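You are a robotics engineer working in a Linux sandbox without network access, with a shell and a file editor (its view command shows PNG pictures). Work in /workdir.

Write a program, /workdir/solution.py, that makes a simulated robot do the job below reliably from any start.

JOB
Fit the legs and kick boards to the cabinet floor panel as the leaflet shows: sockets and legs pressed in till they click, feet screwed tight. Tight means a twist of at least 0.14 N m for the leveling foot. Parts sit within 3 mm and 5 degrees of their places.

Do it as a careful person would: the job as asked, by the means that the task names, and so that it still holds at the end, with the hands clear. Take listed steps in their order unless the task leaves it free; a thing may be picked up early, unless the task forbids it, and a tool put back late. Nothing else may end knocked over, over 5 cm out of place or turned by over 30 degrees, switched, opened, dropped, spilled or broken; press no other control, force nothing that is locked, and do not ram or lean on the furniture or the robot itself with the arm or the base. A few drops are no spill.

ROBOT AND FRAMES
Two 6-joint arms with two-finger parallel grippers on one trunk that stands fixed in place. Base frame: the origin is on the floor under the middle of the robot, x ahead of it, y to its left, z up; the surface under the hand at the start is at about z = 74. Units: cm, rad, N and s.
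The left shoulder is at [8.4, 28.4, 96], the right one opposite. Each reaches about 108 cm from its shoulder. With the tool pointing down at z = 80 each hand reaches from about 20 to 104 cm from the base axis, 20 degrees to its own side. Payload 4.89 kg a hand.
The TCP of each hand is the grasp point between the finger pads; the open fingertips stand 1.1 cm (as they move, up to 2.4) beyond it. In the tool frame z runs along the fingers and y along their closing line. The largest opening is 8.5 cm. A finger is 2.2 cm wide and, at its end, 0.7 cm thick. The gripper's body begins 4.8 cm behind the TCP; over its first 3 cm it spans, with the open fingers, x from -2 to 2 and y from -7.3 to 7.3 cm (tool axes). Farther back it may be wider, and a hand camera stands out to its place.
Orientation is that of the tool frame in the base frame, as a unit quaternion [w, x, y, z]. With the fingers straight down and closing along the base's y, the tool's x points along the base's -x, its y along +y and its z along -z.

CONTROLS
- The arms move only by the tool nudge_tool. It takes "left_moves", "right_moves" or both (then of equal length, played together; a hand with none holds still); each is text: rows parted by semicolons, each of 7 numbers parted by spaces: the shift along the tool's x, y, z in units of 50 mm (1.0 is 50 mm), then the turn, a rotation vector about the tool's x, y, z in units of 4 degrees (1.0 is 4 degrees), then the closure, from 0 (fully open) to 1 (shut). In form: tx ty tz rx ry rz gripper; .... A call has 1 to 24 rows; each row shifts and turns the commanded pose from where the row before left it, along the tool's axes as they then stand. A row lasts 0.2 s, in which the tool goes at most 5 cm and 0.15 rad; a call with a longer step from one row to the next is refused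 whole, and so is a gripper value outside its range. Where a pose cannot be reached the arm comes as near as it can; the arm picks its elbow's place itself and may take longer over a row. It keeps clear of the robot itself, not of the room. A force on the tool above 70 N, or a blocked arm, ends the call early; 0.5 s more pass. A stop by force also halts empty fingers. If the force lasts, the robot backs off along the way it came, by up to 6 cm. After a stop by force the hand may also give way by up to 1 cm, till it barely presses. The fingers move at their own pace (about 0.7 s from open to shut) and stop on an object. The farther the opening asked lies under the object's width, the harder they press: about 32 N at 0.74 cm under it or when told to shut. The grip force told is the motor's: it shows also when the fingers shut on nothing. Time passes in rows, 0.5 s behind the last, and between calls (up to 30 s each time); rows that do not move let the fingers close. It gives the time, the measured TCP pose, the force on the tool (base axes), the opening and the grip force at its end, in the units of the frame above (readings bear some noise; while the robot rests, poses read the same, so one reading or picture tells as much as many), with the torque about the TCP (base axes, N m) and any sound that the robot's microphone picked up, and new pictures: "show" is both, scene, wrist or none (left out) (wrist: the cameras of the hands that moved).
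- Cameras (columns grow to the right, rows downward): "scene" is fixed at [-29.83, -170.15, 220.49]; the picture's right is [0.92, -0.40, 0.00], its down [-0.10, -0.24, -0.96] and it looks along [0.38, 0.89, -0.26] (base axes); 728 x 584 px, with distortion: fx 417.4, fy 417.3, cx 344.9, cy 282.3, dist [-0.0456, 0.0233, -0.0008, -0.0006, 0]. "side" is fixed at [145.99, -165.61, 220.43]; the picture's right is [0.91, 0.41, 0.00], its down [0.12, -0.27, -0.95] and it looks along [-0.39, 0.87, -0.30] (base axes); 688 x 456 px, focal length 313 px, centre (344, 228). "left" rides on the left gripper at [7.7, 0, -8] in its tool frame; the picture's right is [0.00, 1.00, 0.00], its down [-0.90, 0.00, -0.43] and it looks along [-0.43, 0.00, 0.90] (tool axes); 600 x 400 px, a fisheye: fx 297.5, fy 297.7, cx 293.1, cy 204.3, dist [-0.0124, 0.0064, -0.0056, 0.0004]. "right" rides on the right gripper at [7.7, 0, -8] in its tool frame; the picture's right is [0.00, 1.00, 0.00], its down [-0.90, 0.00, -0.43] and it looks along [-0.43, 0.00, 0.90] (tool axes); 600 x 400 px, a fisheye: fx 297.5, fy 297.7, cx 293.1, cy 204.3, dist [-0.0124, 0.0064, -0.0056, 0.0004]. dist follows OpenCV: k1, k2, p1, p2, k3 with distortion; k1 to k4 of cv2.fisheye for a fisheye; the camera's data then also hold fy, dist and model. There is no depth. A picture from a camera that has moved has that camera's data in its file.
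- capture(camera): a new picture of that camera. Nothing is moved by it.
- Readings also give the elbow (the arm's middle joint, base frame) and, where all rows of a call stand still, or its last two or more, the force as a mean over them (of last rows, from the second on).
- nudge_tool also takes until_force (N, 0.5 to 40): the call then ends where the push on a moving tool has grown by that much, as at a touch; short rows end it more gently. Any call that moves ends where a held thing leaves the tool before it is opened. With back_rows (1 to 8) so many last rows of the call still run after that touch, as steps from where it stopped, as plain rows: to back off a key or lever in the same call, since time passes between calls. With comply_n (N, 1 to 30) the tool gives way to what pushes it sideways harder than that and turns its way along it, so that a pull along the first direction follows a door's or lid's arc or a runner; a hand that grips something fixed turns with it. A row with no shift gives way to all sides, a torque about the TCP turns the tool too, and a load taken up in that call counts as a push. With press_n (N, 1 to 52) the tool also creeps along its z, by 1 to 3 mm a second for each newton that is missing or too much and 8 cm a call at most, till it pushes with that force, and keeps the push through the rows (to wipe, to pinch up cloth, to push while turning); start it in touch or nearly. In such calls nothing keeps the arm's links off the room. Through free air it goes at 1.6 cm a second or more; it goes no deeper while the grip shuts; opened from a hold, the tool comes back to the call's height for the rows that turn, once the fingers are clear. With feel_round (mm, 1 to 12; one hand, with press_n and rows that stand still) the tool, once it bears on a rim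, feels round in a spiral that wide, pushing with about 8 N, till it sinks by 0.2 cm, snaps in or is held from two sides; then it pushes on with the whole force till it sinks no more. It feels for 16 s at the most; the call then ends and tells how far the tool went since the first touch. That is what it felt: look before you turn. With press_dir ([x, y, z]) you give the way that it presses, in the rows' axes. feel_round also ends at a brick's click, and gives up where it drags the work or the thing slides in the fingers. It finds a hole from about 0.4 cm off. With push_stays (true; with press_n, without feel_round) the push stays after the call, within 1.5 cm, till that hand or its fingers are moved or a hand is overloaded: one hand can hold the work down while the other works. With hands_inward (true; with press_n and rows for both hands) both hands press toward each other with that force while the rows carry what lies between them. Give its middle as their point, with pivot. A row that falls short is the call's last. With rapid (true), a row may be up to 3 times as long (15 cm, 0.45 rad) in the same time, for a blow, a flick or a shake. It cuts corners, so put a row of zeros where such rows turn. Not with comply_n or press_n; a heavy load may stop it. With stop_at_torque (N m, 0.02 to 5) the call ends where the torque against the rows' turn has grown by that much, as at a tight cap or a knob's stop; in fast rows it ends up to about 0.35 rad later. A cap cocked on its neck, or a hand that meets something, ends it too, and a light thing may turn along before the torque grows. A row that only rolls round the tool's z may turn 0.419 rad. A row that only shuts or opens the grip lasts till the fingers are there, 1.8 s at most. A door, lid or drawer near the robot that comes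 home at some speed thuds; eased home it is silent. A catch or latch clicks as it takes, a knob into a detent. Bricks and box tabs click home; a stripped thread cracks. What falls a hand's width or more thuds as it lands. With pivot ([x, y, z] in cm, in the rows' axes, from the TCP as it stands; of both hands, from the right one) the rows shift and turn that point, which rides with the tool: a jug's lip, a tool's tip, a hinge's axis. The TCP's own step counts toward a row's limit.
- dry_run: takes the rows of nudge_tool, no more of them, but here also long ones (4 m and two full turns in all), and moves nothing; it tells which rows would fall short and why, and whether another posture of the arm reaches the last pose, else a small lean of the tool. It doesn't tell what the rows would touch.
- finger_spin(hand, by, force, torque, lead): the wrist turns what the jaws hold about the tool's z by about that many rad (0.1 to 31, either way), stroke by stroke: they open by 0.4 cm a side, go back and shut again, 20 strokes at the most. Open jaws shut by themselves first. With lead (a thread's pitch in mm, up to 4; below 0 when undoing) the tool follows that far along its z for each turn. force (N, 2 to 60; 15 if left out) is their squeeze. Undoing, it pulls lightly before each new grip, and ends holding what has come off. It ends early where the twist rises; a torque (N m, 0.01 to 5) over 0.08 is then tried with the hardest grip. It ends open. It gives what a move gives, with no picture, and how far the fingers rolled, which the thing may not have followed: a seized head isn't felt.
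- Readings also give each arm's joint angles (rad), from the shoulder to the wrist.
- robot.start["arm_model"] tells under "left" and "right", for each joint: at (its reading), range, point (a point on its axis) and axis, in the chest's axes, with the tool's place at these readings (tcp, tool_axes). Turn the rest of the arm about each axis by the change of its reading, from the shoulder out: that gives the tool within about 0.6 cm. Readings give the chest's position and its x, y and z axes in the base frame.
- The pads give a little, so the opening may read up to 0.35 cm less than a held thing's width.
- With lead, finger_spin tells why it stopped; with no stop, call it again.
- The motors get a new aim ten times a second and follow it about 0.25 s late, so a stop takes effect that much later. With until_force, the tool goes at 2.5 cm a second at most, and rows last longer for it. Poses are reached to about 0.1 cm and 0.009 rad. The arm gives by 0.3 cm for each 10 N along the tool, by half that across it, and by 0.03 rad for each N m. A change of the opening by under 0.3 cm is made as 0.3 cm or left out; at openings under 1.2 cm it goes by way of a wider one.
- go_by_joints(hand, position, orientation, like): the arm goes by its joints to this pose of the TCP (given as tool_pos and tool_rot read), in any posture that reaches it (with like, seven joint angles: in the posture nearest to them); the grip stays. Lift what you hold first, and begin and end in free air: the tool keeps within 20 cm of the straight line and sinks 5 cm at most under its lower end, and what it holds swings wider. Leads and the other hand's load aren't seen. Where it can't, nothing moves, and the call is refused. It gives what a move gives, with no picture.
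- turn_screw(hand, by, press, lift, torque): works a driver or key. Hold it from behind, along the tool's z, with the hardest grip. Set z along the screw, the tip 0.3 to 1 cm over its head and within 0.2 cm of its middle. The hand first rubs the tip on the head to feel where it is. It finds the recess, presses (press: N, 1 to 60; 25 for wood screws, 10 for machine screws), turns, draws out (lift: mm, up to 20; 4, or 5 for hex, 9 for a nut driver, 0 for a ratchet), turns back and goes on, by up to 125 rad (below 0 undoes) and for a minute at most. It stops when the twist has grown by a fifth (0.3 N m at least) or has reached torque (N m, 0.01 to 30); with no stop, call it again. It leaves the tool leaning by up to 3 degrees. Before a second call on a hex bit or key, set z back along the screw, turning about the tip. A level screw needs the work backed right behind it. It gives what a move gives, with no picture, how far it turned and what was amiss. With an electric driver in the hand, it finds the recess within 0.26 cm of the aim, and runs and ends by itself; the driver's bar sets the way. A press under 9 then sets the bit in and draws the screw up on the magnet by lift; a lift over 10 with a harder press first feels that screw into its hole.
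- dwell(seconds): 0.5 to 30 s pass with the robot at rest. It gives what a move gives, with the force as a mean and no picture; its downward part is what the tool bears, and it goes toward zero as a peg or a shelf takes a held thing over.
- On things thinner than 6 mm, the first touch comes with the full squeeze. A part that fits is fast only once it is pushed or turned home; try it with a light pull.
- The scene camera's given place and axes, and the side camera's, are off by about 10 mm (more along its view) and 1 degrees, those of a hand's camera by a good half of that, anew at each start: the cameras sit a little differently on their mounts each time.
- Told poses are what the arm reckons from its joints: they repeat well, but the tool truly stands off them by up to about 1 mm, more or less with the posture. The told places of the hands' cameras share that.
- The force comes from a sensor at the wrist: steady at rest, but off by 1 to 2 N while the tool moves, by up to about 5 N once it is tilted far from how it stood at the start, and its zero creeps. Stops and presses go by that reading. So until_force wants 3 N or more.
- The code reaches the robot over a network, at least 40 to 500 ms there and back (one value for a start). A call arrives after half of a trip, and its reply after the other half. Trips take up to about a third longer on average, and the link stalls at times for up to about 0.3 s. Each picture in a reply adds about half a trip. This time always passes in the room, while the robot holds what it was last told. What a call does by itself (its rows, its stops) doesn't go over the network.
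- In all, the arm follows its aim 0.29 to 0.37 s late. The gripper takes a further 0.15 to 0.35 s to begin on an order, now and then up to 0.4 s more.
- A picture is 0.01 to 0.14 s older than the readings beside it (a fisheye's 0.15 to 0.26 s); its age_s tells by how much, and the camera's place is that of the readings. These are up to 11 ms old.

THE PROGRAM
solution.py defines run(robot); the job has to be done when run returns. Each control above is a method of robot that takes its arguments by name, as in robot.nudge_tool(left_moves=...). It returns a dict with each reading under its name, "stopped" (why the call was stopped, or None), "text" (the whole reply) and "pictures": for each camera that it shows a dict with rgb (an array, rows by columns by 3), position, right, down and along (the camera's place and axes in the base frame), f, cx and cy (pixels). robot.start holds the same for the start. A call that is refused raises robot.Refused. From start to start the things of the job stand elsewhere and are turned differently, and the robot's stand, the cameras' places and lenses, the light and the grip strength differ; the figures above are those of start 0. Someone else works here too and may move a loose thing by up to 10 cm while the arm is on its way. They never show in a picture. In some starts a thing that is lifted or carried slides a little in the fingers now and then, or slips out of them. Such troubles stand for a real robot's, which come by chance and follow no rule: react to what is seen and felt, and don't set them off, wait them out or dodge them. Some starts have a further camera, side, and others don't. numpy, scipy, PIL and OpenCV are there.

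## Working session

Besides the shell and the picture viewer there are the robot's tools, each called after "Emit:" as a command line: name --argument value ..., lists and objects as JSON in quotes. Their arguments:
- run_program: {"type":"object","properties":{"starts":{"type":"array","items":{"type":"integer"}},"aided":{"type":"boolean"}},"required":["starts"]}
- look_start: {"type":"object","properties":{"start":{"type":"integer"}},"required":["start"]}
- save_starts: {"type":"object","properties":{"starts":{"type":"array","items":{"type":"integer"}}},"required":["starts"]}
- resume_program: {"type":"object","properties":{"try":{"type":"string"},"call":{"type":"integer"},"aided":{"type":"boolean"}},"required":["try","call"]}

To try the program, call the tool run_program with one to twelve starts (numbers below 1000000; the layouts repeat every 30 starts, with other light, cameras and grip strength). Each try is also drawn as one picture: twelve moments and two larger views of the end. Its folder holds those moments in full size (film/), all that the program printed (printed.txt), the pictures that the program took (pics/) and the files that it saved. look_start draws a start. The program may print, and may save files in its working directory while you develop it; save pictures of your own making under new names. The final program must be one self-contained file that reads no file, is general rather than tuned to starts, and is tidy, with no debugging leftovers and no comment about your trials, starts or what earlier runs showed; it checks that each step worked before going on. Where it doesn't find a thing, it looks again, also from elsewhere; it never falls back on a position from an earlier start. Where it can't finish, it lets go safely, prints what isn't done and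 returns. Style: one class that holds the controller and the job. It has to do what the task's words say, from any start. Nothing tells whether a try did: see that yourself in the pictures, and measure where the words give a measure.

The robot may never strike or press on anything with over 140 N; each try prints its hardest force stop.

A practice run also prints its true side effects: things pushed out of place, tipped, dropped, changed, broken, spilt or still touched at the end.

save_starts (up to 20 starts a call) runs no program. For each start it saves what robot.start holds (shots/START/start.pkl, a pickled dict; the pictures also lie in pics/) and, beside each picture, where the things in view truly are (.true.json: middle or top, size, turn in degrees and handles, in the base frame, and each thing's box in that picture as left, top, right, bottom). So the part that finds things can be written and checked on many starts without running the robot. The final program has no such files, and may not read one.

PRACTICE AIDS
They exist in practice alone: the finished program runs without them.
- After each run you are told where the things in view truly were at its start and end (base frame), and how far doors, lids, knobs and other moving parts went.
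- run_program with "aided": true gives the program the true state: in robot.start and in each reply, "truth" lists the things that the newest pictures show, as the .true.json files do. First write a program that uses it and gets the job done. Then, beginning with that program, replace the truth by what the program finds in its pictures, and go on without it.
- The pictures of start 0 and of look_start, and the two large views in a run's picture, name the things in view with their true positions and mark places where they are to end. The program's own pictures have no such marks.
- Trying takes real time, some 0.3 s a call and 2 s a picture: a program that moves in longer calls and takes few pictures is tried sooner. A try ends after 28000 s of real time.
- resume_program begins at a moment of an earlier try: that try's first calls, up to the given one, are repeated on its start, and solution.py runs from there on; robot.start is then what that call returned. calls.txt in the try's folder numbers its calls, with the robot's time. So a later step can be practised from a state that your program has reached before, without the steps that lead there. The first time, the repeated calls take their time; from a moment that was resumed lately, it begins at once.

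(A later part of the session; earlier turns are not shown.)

Emit:
run_program --starts '[183,186,188,190,192,193,195,196]' --aided true

```text
start 183: the program ran to its end; ended at 1874 s after 650 calls; force stops 0; side effects: kick front on the floor; kick front was dropped, not set down; picture: runs/031_start183/film.png
truly, at the start (base frame, cm): cabinet floor panel middle [83.3, -7.9, 74.9], turned -93.0 degrees; front kick board middle [82.0, -39.4, 79.3], turned 0.0 degrees; side kick board middle [82.3, -48.2, 79.3], turned 0.0 degrees; corner connector middle [102.6, -28.7, 75.5], turned -88.0 degrees; leg socket middle [65.9, 16.5, 76.1], turned 173.0 degrees; cabinet leg middle [64.3, -33.4, 76.1], turned -118.0 degrees; leveling foot middle [82.3, 22.7, 76.5], turned -92.0 degrees; leg socket middle [82.0, 14.2, 77.1], turned -92.0 degrees; cabinet leg middle [76.4, -30.3, 79.4], turned -90.0 degrees; leveling foot middle [92.3, 22.4, 76.5], turned -92.0 degrees; leg socket middle [92.0, 13.9, 77.1], turned -92.0 degrees; cabinet leg middle [71.4, -29.0, 76.8], turned 22.0 degrees; leveling foot middle [72.5, 31.5, 76.5], turned -92.0 degrees; leg socket middle [72.3, 23.0, 77.1], turned -92.0 degrees; cabinet leg middle [88.8, -30.3, 79.4], turned -90.0 degrees; leveling foot middle [82.5, 31.2, 76.5], turned -92.0 degrees
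truly, at the end (base frame, cm): cabinet floor panel middle [83.3, -7.9, 74.9], turned -93.0 degrees; front kick board middle [38.4, 5.2, 3.2], turned -99.0 degrees; side kick board middle [82.3, -48.2, 79.3], turned 0.0 degrees; corner connector middle [102.6, -28.7, 75.5], turned -88.0 degrees; leg socket middle [74.3, -16.9, 76.5], turned 140.0 degrees; cabinet leg middle [75.3, 2.0, 80.5], turned -130.0 degrees; leveling foot middle [82.3, 22.7, 76.5], turned -92.0 degrees; leg socket middle [92.3, 1.1, 76.5], turned -104.0 degrees; cabinet leg middle [92.3, 1.1, 80.5], turned -71.0 degrees; leveling foot middle [92.3, 22.4, 76.5], turned -92.0 degrees; leg socket middle [75.4, 2.0, 76.5], turned -106.0 degrees; cabinet leg middle [74.3, -16.9, 80.5], turned -78.0 degrees; leveling foot middle [72.5, 31.5, 76.5], turned -92.0 degrees; leg socket middle [91.2, -17.9, 76.5], turned -120.0 degrees; cabinet leg middle [91.2, -17.9, 80.5], turned -80.0 degrees; leveling foot middle [82.5, 31.2, 76.5], turned -92.0 degrees
Trouble: the front board is not in the fingers.
Trouble: the front board is not in the fingers.
Trouble: no front board is found.
Trouble: no front board is found.
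Trouble: no front board is found.
Trouble: no front board is found.
Trouble: no front board is found.
Trouble: no front board is found.
Not done: front board, side board, connector, foot, foot, foot, foot

start 186: the program ran to its end; ended at 2525 s after 873 calls; force stops 0; side effects: none; picture: runs/031_start186/film.png
truly, at the start (base frame, cm): cabinet floor panel middle [78.0, -3.6, 74.9], turned -90.0 degrees; front kick board middle [77.0, -34.4, 79.3], turned 0.0 degrees; side kick board middle [77.3, -43.2, 79.3], turned 0.0 degrees; corner connector middle [95.7, -29.8, 75.5], turned 162.0 degrees; leg socket middle [67.8, 18.0, 77.1], turned -85.0 degrees; cabinet leg middle [59.1, -27.9, 76.1], turned -141.0 degrees; leveling foot middle [77.0, 27.3, 76.5], turned -85.0 degrees; leg socket middle [77.7, 18.8, 77.1], turned -85.0 degrees; cabinet leg middle [82.5, -25.9, 76.8], turned -16.0 degrees; leveling foot middle [86.9, 28.2, 76.5], turned -85.0 degrees; leg socket middle [87.7, 19.7, 77.1], turned -85.0 degrees; cabinet leg middle [77.6, -25.3, 79.4], turned -90.0 degrees; leveling foot middle [66.3, 34.9, 76.5], turned -85.0 degrees; leg socket middle [60.6, 27.2, 76.0], turned 124.0 degrees; cabinet leg middle [65.4, -22.3, 76.8], turned -78.0 degrees; leveling foot middle [76.2, 35.8, 76.5], turned -85.0 degrees
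truly, at the end (base frame, cm): cabinet floor panel middle [78.1, -3.6, 74.9], turned -89.0 degrees; front kick board middle [67.8, -22.5, 78.8], turned -24.0 degrees; side kick board middle [77.3, -43.2, 79.3], turned 0.0 degrees; corner connector middle [95.7, -29.8, 75.5], turned 162.0 degrees; leg socket middle [86.6, -13.0, 76.5], turned -112.0 degrees; cabinet leg middle [69.5, 5.8, 80.5], turned -137.0 degrees; leveling foot middle [77.0, 27.3, 76.5], turned -85.0 degrees; leg socket middle [86.5, 6.0, 76.5], turned -90.0 degrees; cabinet leg middle [69.6, -13.2, 80.5], turned 165.0 degrees; leveling foot middle [86.9, 28.2, 76.5], turned -85.0 degrees; leg socket middle [69.5, 5.8, 76.5], turned -96.0 degrees; cabinet leg middle [86.5, 6.0, 80.5], turned -71.0 degrees; leveling foot middle [66.3, 34.9, 76.5], turned -85.0 degrees; leg socket middle [69.6, -13.2, 76.5], turned 93.0 degrees; cabinet leg middle [86.6, -13.0, 80.5], turned -152.0 degrees; leveling foot middle [76.2, 35.8, 76.5], turned -85.0 degrees
Trouble: the front board is not in the fingers.
Trouble: the front board is not in the fingers.
Trouble: no front board is found.
Trouble: no front board is found.
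Trouble: no front board is found.
Trouble: no front board is found.
Trouble: no front board is found.
Trouble: no front board is found.
Not done: front board, side board, connector, foot, foot, foot, foot

start 188: the program ran to its end; ended at 1753 s after 644 calls; force stops 0; side effects: kick front was dropped, not set down; picture: runs/031_start188/film.png
truly, at the start (base frame, cm): cabinet floor panel middle [80.1, -12.8, 74.9], turned -87.0 degrees; front kick board middle [77.0, -44.4, 79.3], turned 0.0 degrees; side kick board middle [85.3, -56.4, 78.1], turned -1.0 degrees; corner connector middle [99.1, -36.0, 75.5], turned 95.0 degrees; leg socket middle [64.4, 9.8, 77.1], turned -93.0 degrees; cabinet leg middle [58.6, -25.5, 75.6], turned -83.0 degrees; leveling foot middle [74.8, 17.7, 76.5], turned -93.0 degrees; leg socket middle [74.4, 9.2, 77.1], turned -93.0 degrees; cabinet leg middle [69.4, -34.9, 76.8], turned -128.0 degrees; leveling foot middle [84.8, 17.2, 76.5], turned -93.0 degrees; leg socket middle [84.3, 8.7, 77.1], turned -93.0 degrees; cabinet leg middle [77.6, -35.3, 79.4], turned -90.0 degrees; leveling foot middle [65.3, 26.7, 76.5], turned -93.0 degrees; leg socket middle [64.8, 18.3, 77.1], turned -93.0 degrees; cabinet leg middle [86.1, -36.7, 76.8], turned 120.0 degrees; leveling foot middle [75.2, 26.2, 76.5], turned -93.0 degrees
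truly, at the end (base frame, cm): cabinet floor panel middle [80.2, -12.8, 74.9], turned -87.0 degrees; front kick board middle [70.5, -11.9, 79.9], turned -87.0 degrees; side kick board middle [82.2, -23.3, 79.9], turned 3.0 degrees; corner connector middle [69.3, -25.9, 79.9], turned -87.0 degrees; leg socket middle [72.2, -22.7, 76.5], turned -116.0 degrees; cabinet leg middle [89.2, -21.8, 80.5], turned -11.0 degrees; leveling foot middle [74.8, 17.7, 76.5], turned -93.0 degrees; leg socket middle [88.2, -2.8, 76.5], turned -101.0 degrees; cabinet leg middle [71.2, -3.7, 80.5], turned -53.0 degrees; leveling foot middle [84.8, 17.2, 76.5], turned -93.0 degrees; leg socket middle [71.2, -3.7, 76.5], turned -95.0 degrees; cabinet leg middle [88.2, -2.8, 80.5], turned -68.0 degrees; leveling foot middle [65.3, 26.7, 76.5], turned -93.0 degrees; leg socket middle [89.2, -21.8, 76.5], turned -128.0 degrees; cabinet leg middle [72.2, -22.7, 80.5], turned -177.0 degrees; leveling foot middle [75.2, 26.2, 76.5], turned -93.0 degrees
Trouble: the front board is not in the fingers.
Trouble: the front board is not in the fingers.
Trouble: the front board is not in the fingers.
Trouble: the front board is not in the fingers.
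Trouble: the side board is not in the fingers.
Trouble: the side board is not in the fingers.
Trouble: the connector is not in the fingers.
Trouble: the connector is not in the fingers.
Trouble: no connector is found.
Traceback (most recent call last):
  File "<string>", line 139, in dev_run
  File "g_job.py", line 859, in do_job
  File "<string>", line 124, in work
  File "g_job.py", line 853, in work
  File "<string>", line 120, in fit
KeyboardInterrupt: far enough

start 190: the program ran to its end; ended at 1628 s after 650 calls; force stops 0; side effects: none; picture: runs/031_start190/film.png
truly, at the start (base frame, cm): cabinet floor panel middle [80.7, -8.3, 74.9], turned -92.0 degrees; front kick board middle [76.6, -42.0, 79.3], turned -4.0 degrees; side kick board middle [76.3, -50.8, 79.3], turned -4.0 degrees; corner connector middle [99.6, -41.1, 75.3], turned -87.0 degrees; leg socket middle [64.0, 13.7, 77.1], turned -91.0 degrees; cabinet leg middle [65.4, -32.1, 79.4], turned -94.0 degrees; leveling foot middle [74.1, 22.1, 76.5], turned -91.0 degrees; leg socket middle [74.0, 13.6, 77.1], turned -91.0 degrees; cabinet leg middle [70.9, -33.8, 76.8], turned -90.0 degrees; leveling foot middle [84.1, 22.0, 76.5], turned -91.0 degrees; leg socket middle [84.0, 13.5, 77.1], turned -91.0 degrees; cabinet leg middle [76.2, -31.2, 76.8], turned 78.0 degrees; leveling foot middle [64.2, 30.7, 76.5], turned -91.0 degrees; leg socket middle [64.1, 22.2, 77.1], turned -91.0 degrees; cabinet leg middle [87.6, -33.3, 76.8], turned -126.0 degrees; leveling foot middle [74.2, 30.6, 76.5], turned -91.0 degrees
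truly, at the end (base frame, cm): cabinet floor panel middle [80.9, -8.1, 74.9], turned -93.0 degrees; front kick board middle [71.3, -6.3, 79.9], turned -93.0 degrees; side kick board middle [81.7, -18.9, 79.9], turned -3.0 degrees; corner connector middle [68.6, -20.3, 79.9], turned 177.0 degrees; leg socket middle [72.0, -17.2, 76.5], turned -120.0 degrees; cabinet leg middle [89.9, 1.0, 80.5], turned -73.0 degrees; leveling foot middle [74.1, 22.1, 76.5], turned -91.0 degrees; leg socket middle [89.0, -18.0, 76.5], turned -111.0 degrees; cabinet leg middle [72.9, 1.7, 80.5], turned -104.0 degrees; leveling foot middle [84.1, 22.0, 76.5], turned -91.0 degrees; leg socket middle [72.9, 1.7, 76.5], turned -94.0 degrees; cabinet leg middle [72.0, -17.2, 80.5], turned 136.0 degrees; leveling foot middle [64.2, 30.7, 76.5], turned -91.0 degrees; leg socket middle [89.9, 1.0, 76.5], turned -118.0 degrees; cabinet leg middle [89.0, -18.0, 80.5], turned -86.0 degrees; leveling foot middle [74.2, 30.6, 76.5], turned -91.0 degrees
Trouble: the front board is not in the fingers.
Trouble: the front board is not in the fingers.
Trouble: the front board is not in the fingers.
Trouble: the side board is not in the fingers.
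Trouble: the side board is not in the fingers.
Trouble: the connector is not in the fingers.
Trouble: the connector is not in the fingers.
Traceback (most recent call last):
  File "<string>", line 139, in dev_run
  File "g_job.py", line 859, in do_job
  File "<string>", line 124, in work
  File "g_job.py", line 853, in work
  File "<string>", line 120, in fit
KeyboardInterrupt: far enough

start 192: the program ran to its end; ended at 1521 s after 546 calls; force stops 0; side effects: none; picture: runs/031_start192/film.png
truly, at the start (base frame, cm): cabinet floor panel middle [78.7, -8.8, 74.9], turned -90.0 degrees; front kick board middle [77.0, -39.4, 79.3], turned 0.0 degrees; side kick board middle [77.3, -48.2, 79.3], turned 0.0 degrees; corner connector middle [96.6, -31.0, 76.3], turned -106.0 degrees; leg socket middle [65.7, 12.7, 77.1], turned -85.0 degrees; cabinet leg middle [62.4, -27.5, 76.8], turned 141.0 degrees; leveling foot middle [74.9, 22.1, 76.5], turned -85.0 degrees; leg socket middle [75.6, 13.6, 77.1], turned -85.0 degrees; cabinet leg middle [69.5, -26.8, 76.8], turned 106.0 degrees; leveling foot middle [84.8, 23.0, 76.5], turned -85.0 degrees; leg socket middle [85.6, 14.5, 77.1], turned -85.0 degrees; cabinet leg middle [77.6, -30.3, 79.4], turned -90.0 degrees; leveling foot middle [64.1, 29.7, 76.5], turned -85.0 degrees; leg socket middle [64.9, 21.2, 77.1], turned -85.0 degrees; cabinet leg middle [85.5, -27.8, 76.8], turned -108.0 degrees; leveling foot middle [74.1, 30.6, 76.5], turned -85.0 degrees
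truly, at the end (base frame, cm): cabinet floor panel middle [78.7, -8.8, 74.9], turned -90.0 degrees; front kick board middle [69.0, -7.3, 79.9], turned -90.0 degrees; side kick board middle [80.1, -19.4, 79.9], turned 0.0 degrees; corner connector middle [67.0, -21.4, 79.9], turned 180.0 degrees; leg socket middle [87.2, 0.7, 76.5], turned -92.0 degrees; cabinet leg middle [87.2, -18.3, 80.5], turned 161.0 degrees; leveling foot middle [74.9, 22.1, 76.5], turned -85.0 degrees; leg socket middle [87.2, -18.3, 76.5], turned -105.0 degrees; cabinet leg middle [70.2, 0.7, 80.5], turned 68.0 degrees; leveling foot middle [84.8, 23.0, 76.5], turned -85.0 degrees; leg socket middle [70.2, 0.7, 76.5], turned -83.0 degrees; cabinet leg middle [87.2, 0.7, 80.5], turned -62.0 degrees; leveling foot middle [64.1, 29.7, 76.5], turned -85.0 degrees; leg socket middle [70.2, -18.3, 76.5], turned -112.0 degrees; cabinet leg middle [70.2, -18.3, 80.5], turned 159.0 degrees; leveling foot middle [74.1, 30.6, 76.5], turned -85.0 degrees
Trouble: the front board is not in the fingers.
Trouble: the front board is not in the fingers.
Trouble: the side board is not in the fingers.
Trouble: the side board is not in the fingers.
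Trouble: the connector is not in the fingers.
Trouble: the connector is not in the fingers.
Traceback (most recent call last):
  File "<string>", line 139, in dev_run
  File "g_job.py", line 859, in do_job
  File "<string>", line 124, in work
  File "g_job.py", line 853, in work
  File "<string>", line 120, in fit
KeyboardInterrupt: far enough

start 193: the program ran to its end; ended at 1202 s after 456 calls; force stops 0; side effects: none; picture: runs/031_start193/film.png
truly, at the start (base frame, cm): cabinet floor panel middle [83.6, -9.2, 74.9], turned -91.0 degrees; front kick board middle [78.4, -40.8, 79.3], turned 3.0 degrees; side kick board middle [82.3, -60.3, 77.2], turned -1.0 degrees; corner connector middle [91.8, -33.0, 79.3], turned 100.0 degrees; leg socket middle [59.1, 16.2, 75.9], turned 92.0 degrees; cabinet leg middle [66.1, -32.4, 79.4], turned -87.0 degrees; leveling foot middle [77.2, 21.7, 76.5], turned -90.0 degrees; leg socket middle [77.2, 13.2, 77.1], turned -90.0 degrees; cabinet leg middle [72.3, -32.0, 79.4], turned -87.0 degrees; leveling foot middle [87.2, 21.7, 76.5], turned -90.0 degrees; leg socket middle [87.2, 13.2, 77.1], turned -90.0 degrees; cabinet leg middle [78.5, -31.7, 79.4], turned -87.0 degrees; leveling foot middle [67.2, 30.2, 76.5], turned -90.0 degrees; leg socket middle [67.2, 21.7, 77.1], turned -90.0 degrees; cabinet leg middle [83.4, -31.9, 76.8], turned -26.0 degrees; leveling foot middle [77.2, 30.2, 76.5], turned -90.0 degrees
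truly, at the end (base frame, cm): cabinet floor panel middle [83.7, -9.1, 74.9], turned -91.0 degrees; front kick board middle [74.1, -7.5, 79.9], turned -91.0 degrees; side kick board middle [84.8, -19.8, 79.9], turned -1.0 degrees; corner connector middle [71.8, -21.5, 79.9], turned -91.0 degrees; leg socket middle [92.4, 0.2, 76.5], turned -78.0 degrees; cabinet leg middle [92.4, 0.2, 80.5], turned -58.0 degrees; leveling foot middle [77.2, 21.7, 76.5], turned -90.0 degrees; leg socket middle [92.0, -18.8, 76.5], turned -112.0 degrees; cabinet leg middle [92.0, -18.8, 80.5], turned -79.0 degrees; leveling foot middle [87.2, 21.7, 76.5], turned -90.0 degrees; leg socket middle [75.4, 0.6, 76.5], turned -101.0 degrees; cabinet leg middle [75.4, 0.6, 80.5], turned -67.0 degrees; leveling foot middle [67.2, 30.2, 76.5], turned -90.0 degrees; leg socket middle [75.0, -18.4, 76.5], turned -125.0 degrees; cabinet leg middle [75.0, -18.4, 80.5], turned -113.0 degrees; leveling foot middle [77.2, 30.2, 76.5], turned -90.0 degrees
Trouble: the hand was stopped on its way.
Trouble: the front board is not in the fingers.
Trouble: the side board is not in the fingers.
Trouble: the connector is not in the fingers.
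Traceback (most recent call last):
  File "<string>", line 139, in dev_run
  File "g_job.py", line 859, in do_job
  File "<string>", line 124, in work
  File "g_job.py", line 853, in work
  File "<string>", line 120, in fit
KeyboardInterrupt: far enough

start 195: the program ran to its end; ended at 2247 s after 708 calls; force stops 0; side effects: kick front on the floor; picture: runs/031_start195/film.png
truly, at the start (base frame, cm): cabinet floor panel middle [88.7, -13.8, 74.9], turned -90.0 degrees; front kick board middle [85.8, -46.3, 79.3], turned -6.0 degrees; side kick board middle [85.2, -55.1, 79.3], turned -6.0 degrees; corner connector middle [99.4, -36.4, 79.3], turned 165.0 degrees; leg socket middle [75.0, 7.3, 77.1], turned -89.0 degrees; cabinet leg middle [76.2, -37.7, 76.8], turned 74.0 degrees; leveling foot middle [84.9, 16.0, 76.5], turned -89.0 degrees; leg socket middle [85.0, 7.5, 77.1], turned -89.0 degrees; cabinet leg middle [81.2, -36.7, 79.4], turned -96.0 degrees; leveling foot middle [94.9, 16.2, 76.5], turned -89.0 degrees; leg socket middle [95.0, 7.7, 77.1], turned -89.0 degrees; cabinet leg middle [86.4, -35.6, 76.8], turned 108.0 degrees; leveling foot middle [74.7, 24.3, 76.5], turned -89.0 degrees; leg socket middle [74.9, 15.8, 77.1], turned -89.0 degrees; cabinet leg middle [93.5, -38.0, 79.4], turned -96.0 degrees; leveling foot middle [84.7, 24.5, 76.5], turned -89.0 degrees
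truly, at the end (base frame, cm): cabinet floor panel middle [88.8, -13.8, 74.9], turned -90.0 degrees; front kick board middle [53.1, -20.1, 3.2], turned -58.0 degrees; side kick board middle [85.2, -55.1, 79.3], turned -6.0 degrees; corner connector middle [99.4, -36.4, 79.3], turned 165.0 degrees; leg socket middle [97.3, -23.3, 76.5], turned -117.0 degrees; cabinet leg middle [80.3, -23.3, 80.5], turned 131.0 degrees; leveling foot middle [84.9, 16.0, 76.5], turned -89.0 degrees; leg socket middle [97.4, -4.3, 76.5], turned -104.0 degrees; cabinet leg middle [97.3, -23.3, 80.5], turned -95.0 degrees; leveling foot middle [94.9, 16.2, 76.5], turned -89.0 degrees; leg socket middle [80.4, -4.3, 76.5], turned -92.0 degrees; cabinet leg middle [80.4, -4.3, 80.5], turned 176.0 degrees; leveling foot middle [74.7, 24.3, 76.5], turned -89.0 degrees; leg socket middle [80.3, -23.3, 76.5], turned -114.0 degrees; cabinet leg middle [97.4, -4.3, 80.5], turned -74.0 degrees; leveling foot middle [84.7, 24.5, 76.5], turned -89.0 degrees
Trouble: the front board is not in the fingers.
Trouble: the front board is not in the fingers.
Trouble: no front board is found.
Trouble: no front board is found.
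Trouble: no front board is found.
Trouble: no front board is found.
Trouble: no front board is found.
Trouble: no front board is found.
Not done: front board, side board, connector, foot, foot, foot, foot

start 196: the program ran to its end; ended at 1564 s after 585 calls; force stops 0; side effects: kick side was dropped, not set down; kick front was dropped, not set down; picture: runs/031_start196/film.png
truly, at the start (base frame, cm): cabinet floor panel middle [78.7, -8.8, 74.9], turned -90.0 degrees; front kick board middle [76.0, -39.9, 79.3], turned 4.0 degrees; side kick board middle [77.0, -48.6, 79.3], turned 4.0 degrees; corner connector middle [88.5, -29.5, 79.3], turned -86.0 degrees; leg socket middle [64.7, 13.9, 77.1], turned -92.0 degrees; cabinet leg middle [61.3, -31.1, 76.8], turned 174.0 degrees; leveling foot middle [75.0, 22.0, 76.5], turned -92.0 degrees; leg socket middle [74.7, 13.6, 77.1], turned -92.0 degrees; cabinet leg middle [69.7, -31.3, 79.4], turned -86.0 degrees; leveling foot middle [85.0, 21.7, 76.5], turned -92.0 degrees; leg socket middle [84.7, 13.2, 77.1], turned -92.0 degrees; cabinet leg middle [75.0, -28.4, 76.8], turned 164.0 degrees; leveling foot middle [65.4, 30.9, 76.5], turned -92.0 degrees; leg socket middle [65.0, 22.4, 77.1], turned -92.0 degrees; cabinet leg middle [82.0, -30.3, 79.4], turned -86.0 degrees; leveling foot middle [75.3, 30.5, 76.5], turned -92.0 degrees
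truly, at the end (base frame, cm): cabinet floor panel middle [78.8, -8.8, 74.9], turned -90.0 degrees; front kick board middle [69.0, -7.4, 79.9], turned -90.0 degrees; side kick board middle [80.1, -19.4, 79.9], turned 0.0 degrees; corner connector middle [67.0, -21.4, 79.9], turned -90.0 degrees; leg socket middle [70.2, -18.3, 76.5], turned -120.0 degrees; cabinet leg middle [70.2, -18.3, 80.5], turned 48.0 degrees; leveling foot middle [75.0, 22.0, 76.5], turned -92.0 degrees; leg socket middle [87.2, -18.3, 76.5], turned -108.0 degrees; cabinet leg middle [87.2, -18.3, 80.5], turned -80.0 degrees; leveling foot middle [85.0, 21.7, 76.5], turned -92.0 degrees; leg socket middle [70.3, 0.7, 76.5], turned -89.0 degrees; cabinet leg middle [70.3, 0.7, 80.5], turned -168.0 degrees; leveling foot middle [65.4, 30.9, 76.5], turned -92.0 degrees; leg socket middle [87.3, 0.7, 76.5], turned -115.0 degrees; cabinet leg middle [87.3, 0.7, 80.5], turned -71.0 degrees; leveling foot middle [75.3, 30.5, 76.5], turned -92.0 degrees
Trouble: the front board is not in the fingers.
Trouble: the fingers met something beside the front board.
Trouble: the front board is not in the fingers.
Trouble: the front board is not in the fingers.
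Trouble: the side board is not in the fingers.
Trouble: the side board is not in the fingers.
Trouble: the side board is not in the fingers.
Trouble: the connector is not in the fingers.
Trouble: the connector is not in the fingers.
Traceback (most recent call last):
  File "<string>", line 139, in dev_run
  File "g_job.py", line 859, in do_job
  File "<string>", line 124, in work
  File "g_job.py", line 853, in work
  File "<string>", line 120, in fit
KeyboardInterrupt: far enough
```

```bash
cd /workdir; for s in 183 188 195 196; do echo == $s; grep -E 'INJ|TROUBLE|LOST|thud|plan .*board.*False|found.*board' runs/031_start$s/log.txt | grep -v 'not in the fingers\|no front' | cut -c1-200 | head -24; done
```

```text
== 183
[ 207  559.1   101] INJECTED drop front board [ 75.69 -27.9   98.7 ] 0.0
[ 223  594.3   120]    found front board [ 79.99 -37.12  79.29] tilt 0.2 az -12.6 0.77
[ 233  631.7   120] INJECTED drop front board [66.86 -5.05 93.54] 0.0
== 188
[ 230  566.7   112] INJECTED drop front board [ 69.88 -29.35  94.74] 0.0
[ 246  599.3   131]    found front board [ 73.93 -38.61  79.28] tilt 0.2 az -21.0 0.72
[ 258  635.5   132] INJECTED drop front board [ 67.81 -11.35  91.06] 0.0
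[ 275  669.9   153]    found front board [ 59.98 -12.21  74.61] tilt 90.0 az -179.3 0.62
[ 275  669.9   153] plan right front board [ 59.98 -12.21  74.61] tilt 90.0 az -179.3 cost 8.2 final False open 6.1 lean 40->50 cam [-8.16  5.74 10.98] tcp [-8.16  4.56 -0.06] goal [ 77.21 -35.73  79.
[ 279  696.8   158] plan right front board [ 60.01 -12.19  74.6 ] tilt 90.0 az -179.2 cost 8.2 final False open 6.1 lean 40->50 cam [-8.17  5.74 10.98] tcp [-8.17  4.56 -0.06] goal [ 77.21 -35.73  79.
[ 288  720.7   159]   sound heard: thud
[ 288  720.7   159]   LOST r p [ 82.03 -35.45  99.2 ] F [-1.2 -0.5 -1. ] T [ 0.08 -0.14 -0.12] gap 0.0 in row 17 (right hand): the held thing left the tool; the comm
[ 305  756.6   180]    found front board [ 72.99 -30.62  76.28] tilt 86.8 az 118.8 0.66
[ 305  756.6   180] plan right front board [ 72.99 -30.62  76.28] tilt 86.8 az 118.8 cost 8.0 final False open 6.1 lean 47->40 cam [10.83 15.48  1.24] tcp [10.83  4.44  0.06] goal [ 77.22 -40.73  79.2
[ 310  785.0   184] plan right front board [ 73.02 -30.61  76.25] tilt 87.3 az 118.7 cost 8.1 final False open 6.1 lean 47->40 cam [10.84 15.48  1.24] tcp [10.84  4.44  0.06] goal [ 77.22 -40.73  79.2
[ 336  846.7   187] INJECTED drop front board [ 63.27 -11.67  98.64] 0.0
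[ 353  880.8   205]    found front board [ 62.17 -17.86  75.6 ] tilt 99.6 az -168.0 0.67
[ 353  880.8   205] plan left front board [ 62.17 -17.86  75.6 ] tilt 99.6 az -168.0 cost 9.2 final False open 6.1 lean 50->50 cam [-8.16 15.64 -0.82] tcp [-8.17  4.56 -0.06] goal [ 77.22 -40.73  79.2
[ 358  906.9   209] plan left front board [ 62.18 -17.87  75.53] tilt 100.8 az -168.1 cost 9.6 final False open 6.1 lean 61->40 cam [-8.16  3.68 11.14] tcp [-8.16  4.44  0.06] goal [ 77.22 -40.73  79.
[ 411 1022.1   212] INJECTED drop side board [ 81.93 -58.98  84.98] 0.0
[ 429 1058.4   232]    found side board [ 85.21 -58.93  78.09] tilt 0.1 az -1.5 0.74
[ 439 1091.6   233] INJECTED drop side board [ 79.11 -30.72  90.59] 0.0
[ 455 1123.7   253]    found side board [ 82.91 -37.98  78.65] tilt 42.8 az 90.9 0.73
[ 495 1251.3   301] INJECTED drop connector [ 78.49 -40.15  89.06] 0.0
[ 546 1404.2   360] INJECTED drop connector [ 69.38 -29.31  94.15] 0.0
[ 583 1550.9   476] TROUBLE no connector is found
== 195
[ 251  703.2   124] INJECTED drop front board [ 76.48 -11.75  91.2 ] 0.0
[ 268  744.4   146]    found front board [ 71.55 -11.77  75.7 ] tilt 102.6 az -172.5 0.63
[ 268  744.4   147] plan right front board [ 71.55 -11.77  75.7 ] tilt 102.6 az -172.5 cost 9.5 final False open 6.1 lean 53->50 cam [10.84  5.74 10.98] tcp [10.84  4.56 -0.06] goal [ 86.81 -37.72  79
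[ 272  774.8   151] plan right front board [ 71.47 -11.8   75.72] tilt 102.6 az -172.4 cost 9.5 final False open 6.1 lean 53->50 cam [10.84  5.74 10.98] tcp [10.84  4.56 -0.06] goal [ 86.81 -37.72  79
[ 300  850.2   153] INJECTED drop front board [ 76.47 -15.68  91.11] 0.0
== 196
[ 208  522.9   109] INJECTED drop front board [ 69.38 -26.15  94.83] 0.0
[ 224  557.9   131]    found front board [ 73.14 -35.01  79.31] tilt 0.1 az -15.5 0.75
[ 228  584.4   132] TROUBLE the fingers met something beside the front board
[ 246  621.8   155]    found front board [ 75.21 -37.03  79.12] tilt 29.4 az 81.2 0.75
[ 256  661.3   155] INJECTED drop front board [ 66.19 -16.23  94.05] 0.0
[ 272  697.0   180]    found front board [ 66.84 -29.65  76.15] tilt 94.4 az -128.7 0.73
[ 272  697.0   181] plan right front board [ 66.84 -29.65  76.15] tilt 94.4 az -128.7 cost 9.0 final False open 6.1 lean 44->50 cam [10.84 15.64 -0.82] tcp [10.84  4.56 -0.06] goal [ 75.43 -31.25  79.
[ 276  728.5   186] plan right front board [ 66.85 -29.64  76.15] tilt 94.5 az -128.7 cost 9.0 final False open 6.1 lean 45->50 cam [10.83 15.64 -0.82] tcp [10.83  4.56 -0.06] goal [ 75.43 -31.25  79.
[ 303  800.8   188] INJECTED drop front board [ 61.96 -10.74  91.78] 0.0
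[ 319  833.8   211]    found front board [61.02 -7.7  78.13] tilt 0.1 az -93.1 0.76
[ 349  911.8   213] INJECTED drop side board [ 75.17 -40.8   94.72] 0.0
[ 365  944.4   235]    found side board [ 77.34 -45.74  79.33] tilt 0.2 az 2.7 0.74
[ 374  978.0   235] INJECTED drop side board [ 73.92 -45.92  94.72] 0.0
[ 390 1010.4   258]    found side board [ 77.18 -45.6   79.32] tilt 0.3 az 2.8 0.74
[ 400 1047.2   259] INJECTED drop side board [ 76.66 -26.56  93.21] 0.0
[ 416 1080.2   284]    found side board [ 80.65 -33.74  75.78] tilt 90.0 az -93.0 0.72
[ 416 1080.2   318] plan right side board [ 80.65 -33.74  75.78] tilt 90.0 az -93.0 cost 8.2 final False open 6.1 lean 40->50 cam [ 7.14  5.74 12.89] tcp [7.14 4.56 1.85] goal [ 75.83 -36.24  79.27] (
[ 420 1120.4   322] plan right side board [ 80.64 -33.75  75.81] tilt 90.0 az -93.1 cost 8.2 final False open 6.1 lean 40->50 cam [ 7.14  5.74 12.89] tcp [7.14 4.56 1.85] goal [ 75.83 -36.24  79.27] (
[ 471 1237.9   331] INJECTED drop connector [ 83.22 -29.27  93.84] 0.0
[ 503 1348.0   381] INJECTED drop connector [ 68.68 -25.33  94.25] 0.0
```

```bash
cd /workdir && grep -E 'INJ|TROUBLE|inspect|LOST|missing|drag|found|plan ' runs/031_start186/log.txt | sed -n '/INJ/,$p' | cut -c1-200 | head -20; grep -B8 -A3 'stopped on its way' runs/031_start193/log.txt | cut -c1-220; grep -B6 -A1 'met something' runs/031_start196/log.txt | cut -c1-220
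```

```text
[ 234  593.1   108] INJECTED drop front board [63.72 -7.68 94.55] 0.0
[ 234  593.1   108] TROUBLE the front board is not in the fingers
[ 267  681.9   152]    found side board [ 77.35 -45.84  79.32] tilt 0.1 az 0.1 0.51
[ 300  779.7   182]    found front board [ 59.7  -17.19  75.27] tilt 100.7 az -135.9 0.73
[ 300  779.7   182] missing {}
[ 300  779.7   182] plan left front board [ 59.7  -17.19  75.27] tilt 100.7 az -135.9 cost 9.3 final False open 6.1 lean 52->50 cam [-8.16 15.64 -0.82] tcp [-8.16  4.56 -0.06] goal [ 77.17 -30.85  79.
[ 304  801.6   186] inspect True front board [ 59.67 -17.21  75.33] tilt 100.6 az -135.8 0.63 bore 0.00 moved [0.07 0.16] | truth d [ 0.   -0.01  0.06] yaw -48.0 tilt 101
[ 304  801.6   186] plan left front board [ 59.67 -17.21  75.33] tilt 100.6 az -135.8 cost 9.5 final False open 6.1 lean 52->50 cam [-8.16 15.64 -0.82] tcp [-8.16  4.56 -0.06] goal [ 77.17 -30.85  79.
[ 320  843.7   187] plan right front board [ 77.17 -30.85  79.28] tilt 0.1 az 30.2 cost 0.3 final True open 3.2 lean 0->0 cam [-8.37  0.   11.39] tcp [-0.67  0.    3.39] goal [65.71 -2.44 79.94] (0.0s
[ 331  870.4   188] INJECTED drop front board [ 67.03 -12.83  98.52] 0.0
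[ 331  870.4   188] TROUBLE the front board is not in the fingers
[ 363  952.4   222]    found front board [ 67.9  -22.31  76.14] tilt 95.8 az -113.7 0.32
[ 378 1016.4   243] inspect False front board [ 67.9  -22.31  76.14] tilt 95.8 az -113.7 0.32 bore 0.00 moved [0. 0.] | truth d [ 0.01 -0.06 -0.05] yaw -24.0 tilt 96
[ 394 1053.0   255]    found front board [ 67.91 -22.27  76.18] tilt 96.5 az -113.7 0.34
[ 408 1111.0   274] inspect False front board [ 67.91 -22.27  76.18] tilt 96.5 az -113.7 0.34 bore 0.00 moved [0. 0.] | truth d [-0.   -0.04 -0.02] yaw -24.0 tilt 96
[ 425 1152.1   287]    found front board [ 67.93 -22.14  76.32] tilt 95.9 az -114.0 0.68
[ 425 1152.1   287]    found front board [ 66.17 -19.33  79.48] tilt 15.0 az -117.1 0.33
[ 425 1152.1   287] missing {}
[ 425 1152.1   287] plan right front board [ 67.93 -22.14  76.32] tilt 95.9 az -114.0 cost 9.2 final False open 6.1 lean 46->50 cam [-8.16  5.74 10.98] tcp [-8.16  4.56 -0.06] goal [ 77.17 -30.85  79.
[ 440 1211.8   307] inspect False front board [ 67.93 -22.14  76.32] tilt 95.9 az -114.0 0.68 bore 0.00 moved [0. 0.] | truth d [0.02 0.11 0.12] yaw -24.0 tilt 96
[  56  183.3    94] ===== socket [8.5 9.5]
[  56  183.3    94] plan right socket [59.07 16.01 75.97] tilt 31.0 az 171.7 cost 0.8 final True open 6.1 lean 11->20 cam [-10.31  -0.     6.91] tcp [-0.34  0.    2.03] goal [92.39  0.19 76.57] (0.1s)
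[  61  196.3    94] take [59.08 16.22 75.98] tilt 31.1 az 174.9 moved [0.21 2.39] score [0.56] gap 3.99 36.9 F [-0.2 -0.2  2.6] | truth d [-0.42 -0.08 -0.02] yaw 95.0 tilt 12
[  66  207.0    95]   held d [ 0.3  -0.14  0.16] [ -2.03 -19.43  -0.75] score [0.34 0.45 0.57 0.42 0.68] | truth d [0.06 0.08 0.05] yaw -20.0 tilt 20
[  66  207.0    95]   panel d [ 0.01  0.02 -0.04] [0.02 0.03 0.17] score 0.63 | truth d [0.08 0.12 0.03] yaw -91.0 tilt 0
[  72  218.7    95]   sink 1.58 12 stop r p [91.79 -0.18 79.95] F [1.  0.1 0.8] T [-0.06  0.12  0.04] gap 3.99 in row 22 (right hand): force; 's line, as far along as the to
[  73  221.4    95]   sink 0.60 12 stop r p [91.79 -0.18 79.95] F [0.7 0.3 1.2] T [-0.07  0.12  0.03] gap 3.99 in row 10 (right hand): force; 's line, as far along as the to
[  74  222.9    95] enter False 0.94 lined [-0.68 -0.84  0.63] [ 6.07 -3.98  0.03]
[  77  227.3    95] TROUBLE the hand was stopped on its way
[  84  240.9    97]   panel d [ 0.02 -0.07 -0.  ] [ 0.03 -0.09 -0.04] score 0.76 | truth d [0.1  0.05 0.03] yaw -91.0 tilt 0
[  87  248.2    98]   held d [-0.    0.08 -0.01] [ 0.12  0.23 -0.01] score [0.54 0.53 0.54 0.52 0.49] | truth d [0.   0.02 0.08] yaw -169.0 tilt 30
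[  89  253.8    98]   row STOP err [0.27 0.33] r p [87.63 -9.93 79.59] F [0.4 0.2 0.9] T [-0.04  0.08 -0.01] gap 3.99 in row 14 (right hand): force; 's line, as far along as the to
[ 224  557.9   131]       connector [ 87.9  -30.08  79.28] tilt 0.1 az 4.6 0.65 
[ 224  557.9   131]       front board [ 73.14 -35.01  79.31] tilt 0.1 az -15.5 0.75 
[ 224  557.9   131] missing {}
[ 224  557.9   131] plan right front board [ 73.14 -35.01  79.31] tilt 0.1 az -15.5 cost 0.3 final True open 3.2 lean 0->0 cam [-8.36 -0.   11.39] tcp [-0.66  0.    3.39] goal [66.47 -7.36 79.94] (0.0s)
[ 228  584.4   131]   row STOP err [0.68 0.23] r p [ 72.55 -34.99  83.35] F [-0.2 -0.5 -0.4] T [ 0.04 -0.02  0.  ] gap 3.19 in row 13 (right hand): force; 's line, as far along as the to
[ 228  584.4   131] take [ 73.12 -35.02  79.3 ] tilt 0.4 az -15.4 moved [0.02 0.33] score [0.74] gap 3.19 0.1 F [-0.2 -0.5 -0.4] | truth d [-1.78  2.31  1.42] yaw -9.0 tilt 28
[ 228  584.4   132] TROUBLE the fingers met something beside the front board
[ 230  588.1   132] ===== front board [-12.3    1.33]
```

```bash
cd /workdir; ls; ls dev dev/job dev/keep; wc -l dev/job/*.py; cat dev/DROPS
```

```text
dev
pics
runs
shots
solution.py
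start0
view
dev:
DROPS
__pycache__
all.sh
base.py
bench.sh
bore.pkl
build.py
cal
cal0.py
cal0_right.npy
ds.py
ed.py
harness.py
hooks.py
job
judge.py
keep
kin.py
m1.py
m2.py
m3.py
mj.py
mo.py
mont.py
snap
summ.py
summ2.py
t1.py
t10.py
t11.py
t12.py
t13.py
t14.py
t15.py
t16.py
t17.py
t18.py
t19.py
t2.py
t20.py
t21.py
t22.py
t23.py
t24.py
t25.py
t26.py
t27.py
t28.py
t29.py
t3.py
t30.py
t31.py
t32.py
t33.py
t34.py
t35.py
t36.py
t37.py
t38.py
t39.py
t4.py
t40.py
t41.py
t42.py
t43.py
t44.py
t45.py
t46.py
t47.py
t48.py
t49.py
t5.py
t50.py
t51.py
t52.py
t6.py
t7.py
t8.py
t9.py
t_kin.py
top.py
vis.py

dev/job:
a_geometry.py
b_solids.py
c_parts.py
d_vision.py
e_search.py
f_plan.py
g_job.py

dev/keep:
solution_026.py
v017
v019
v025
v029
v030b
v1
   167 dev/job/a_geometry.py
   105 dev/job/b_solids.py
    97 dev/job/c_parts.py
   206 dev/job/d_vision.py
   204 dev/job/e_search.py
   273 dev/job/f_plan.py
   871 dev/job/g_job.py
  1923 total
{'front board':3,'side board':3,'connector':2,'until':'foot'}
```

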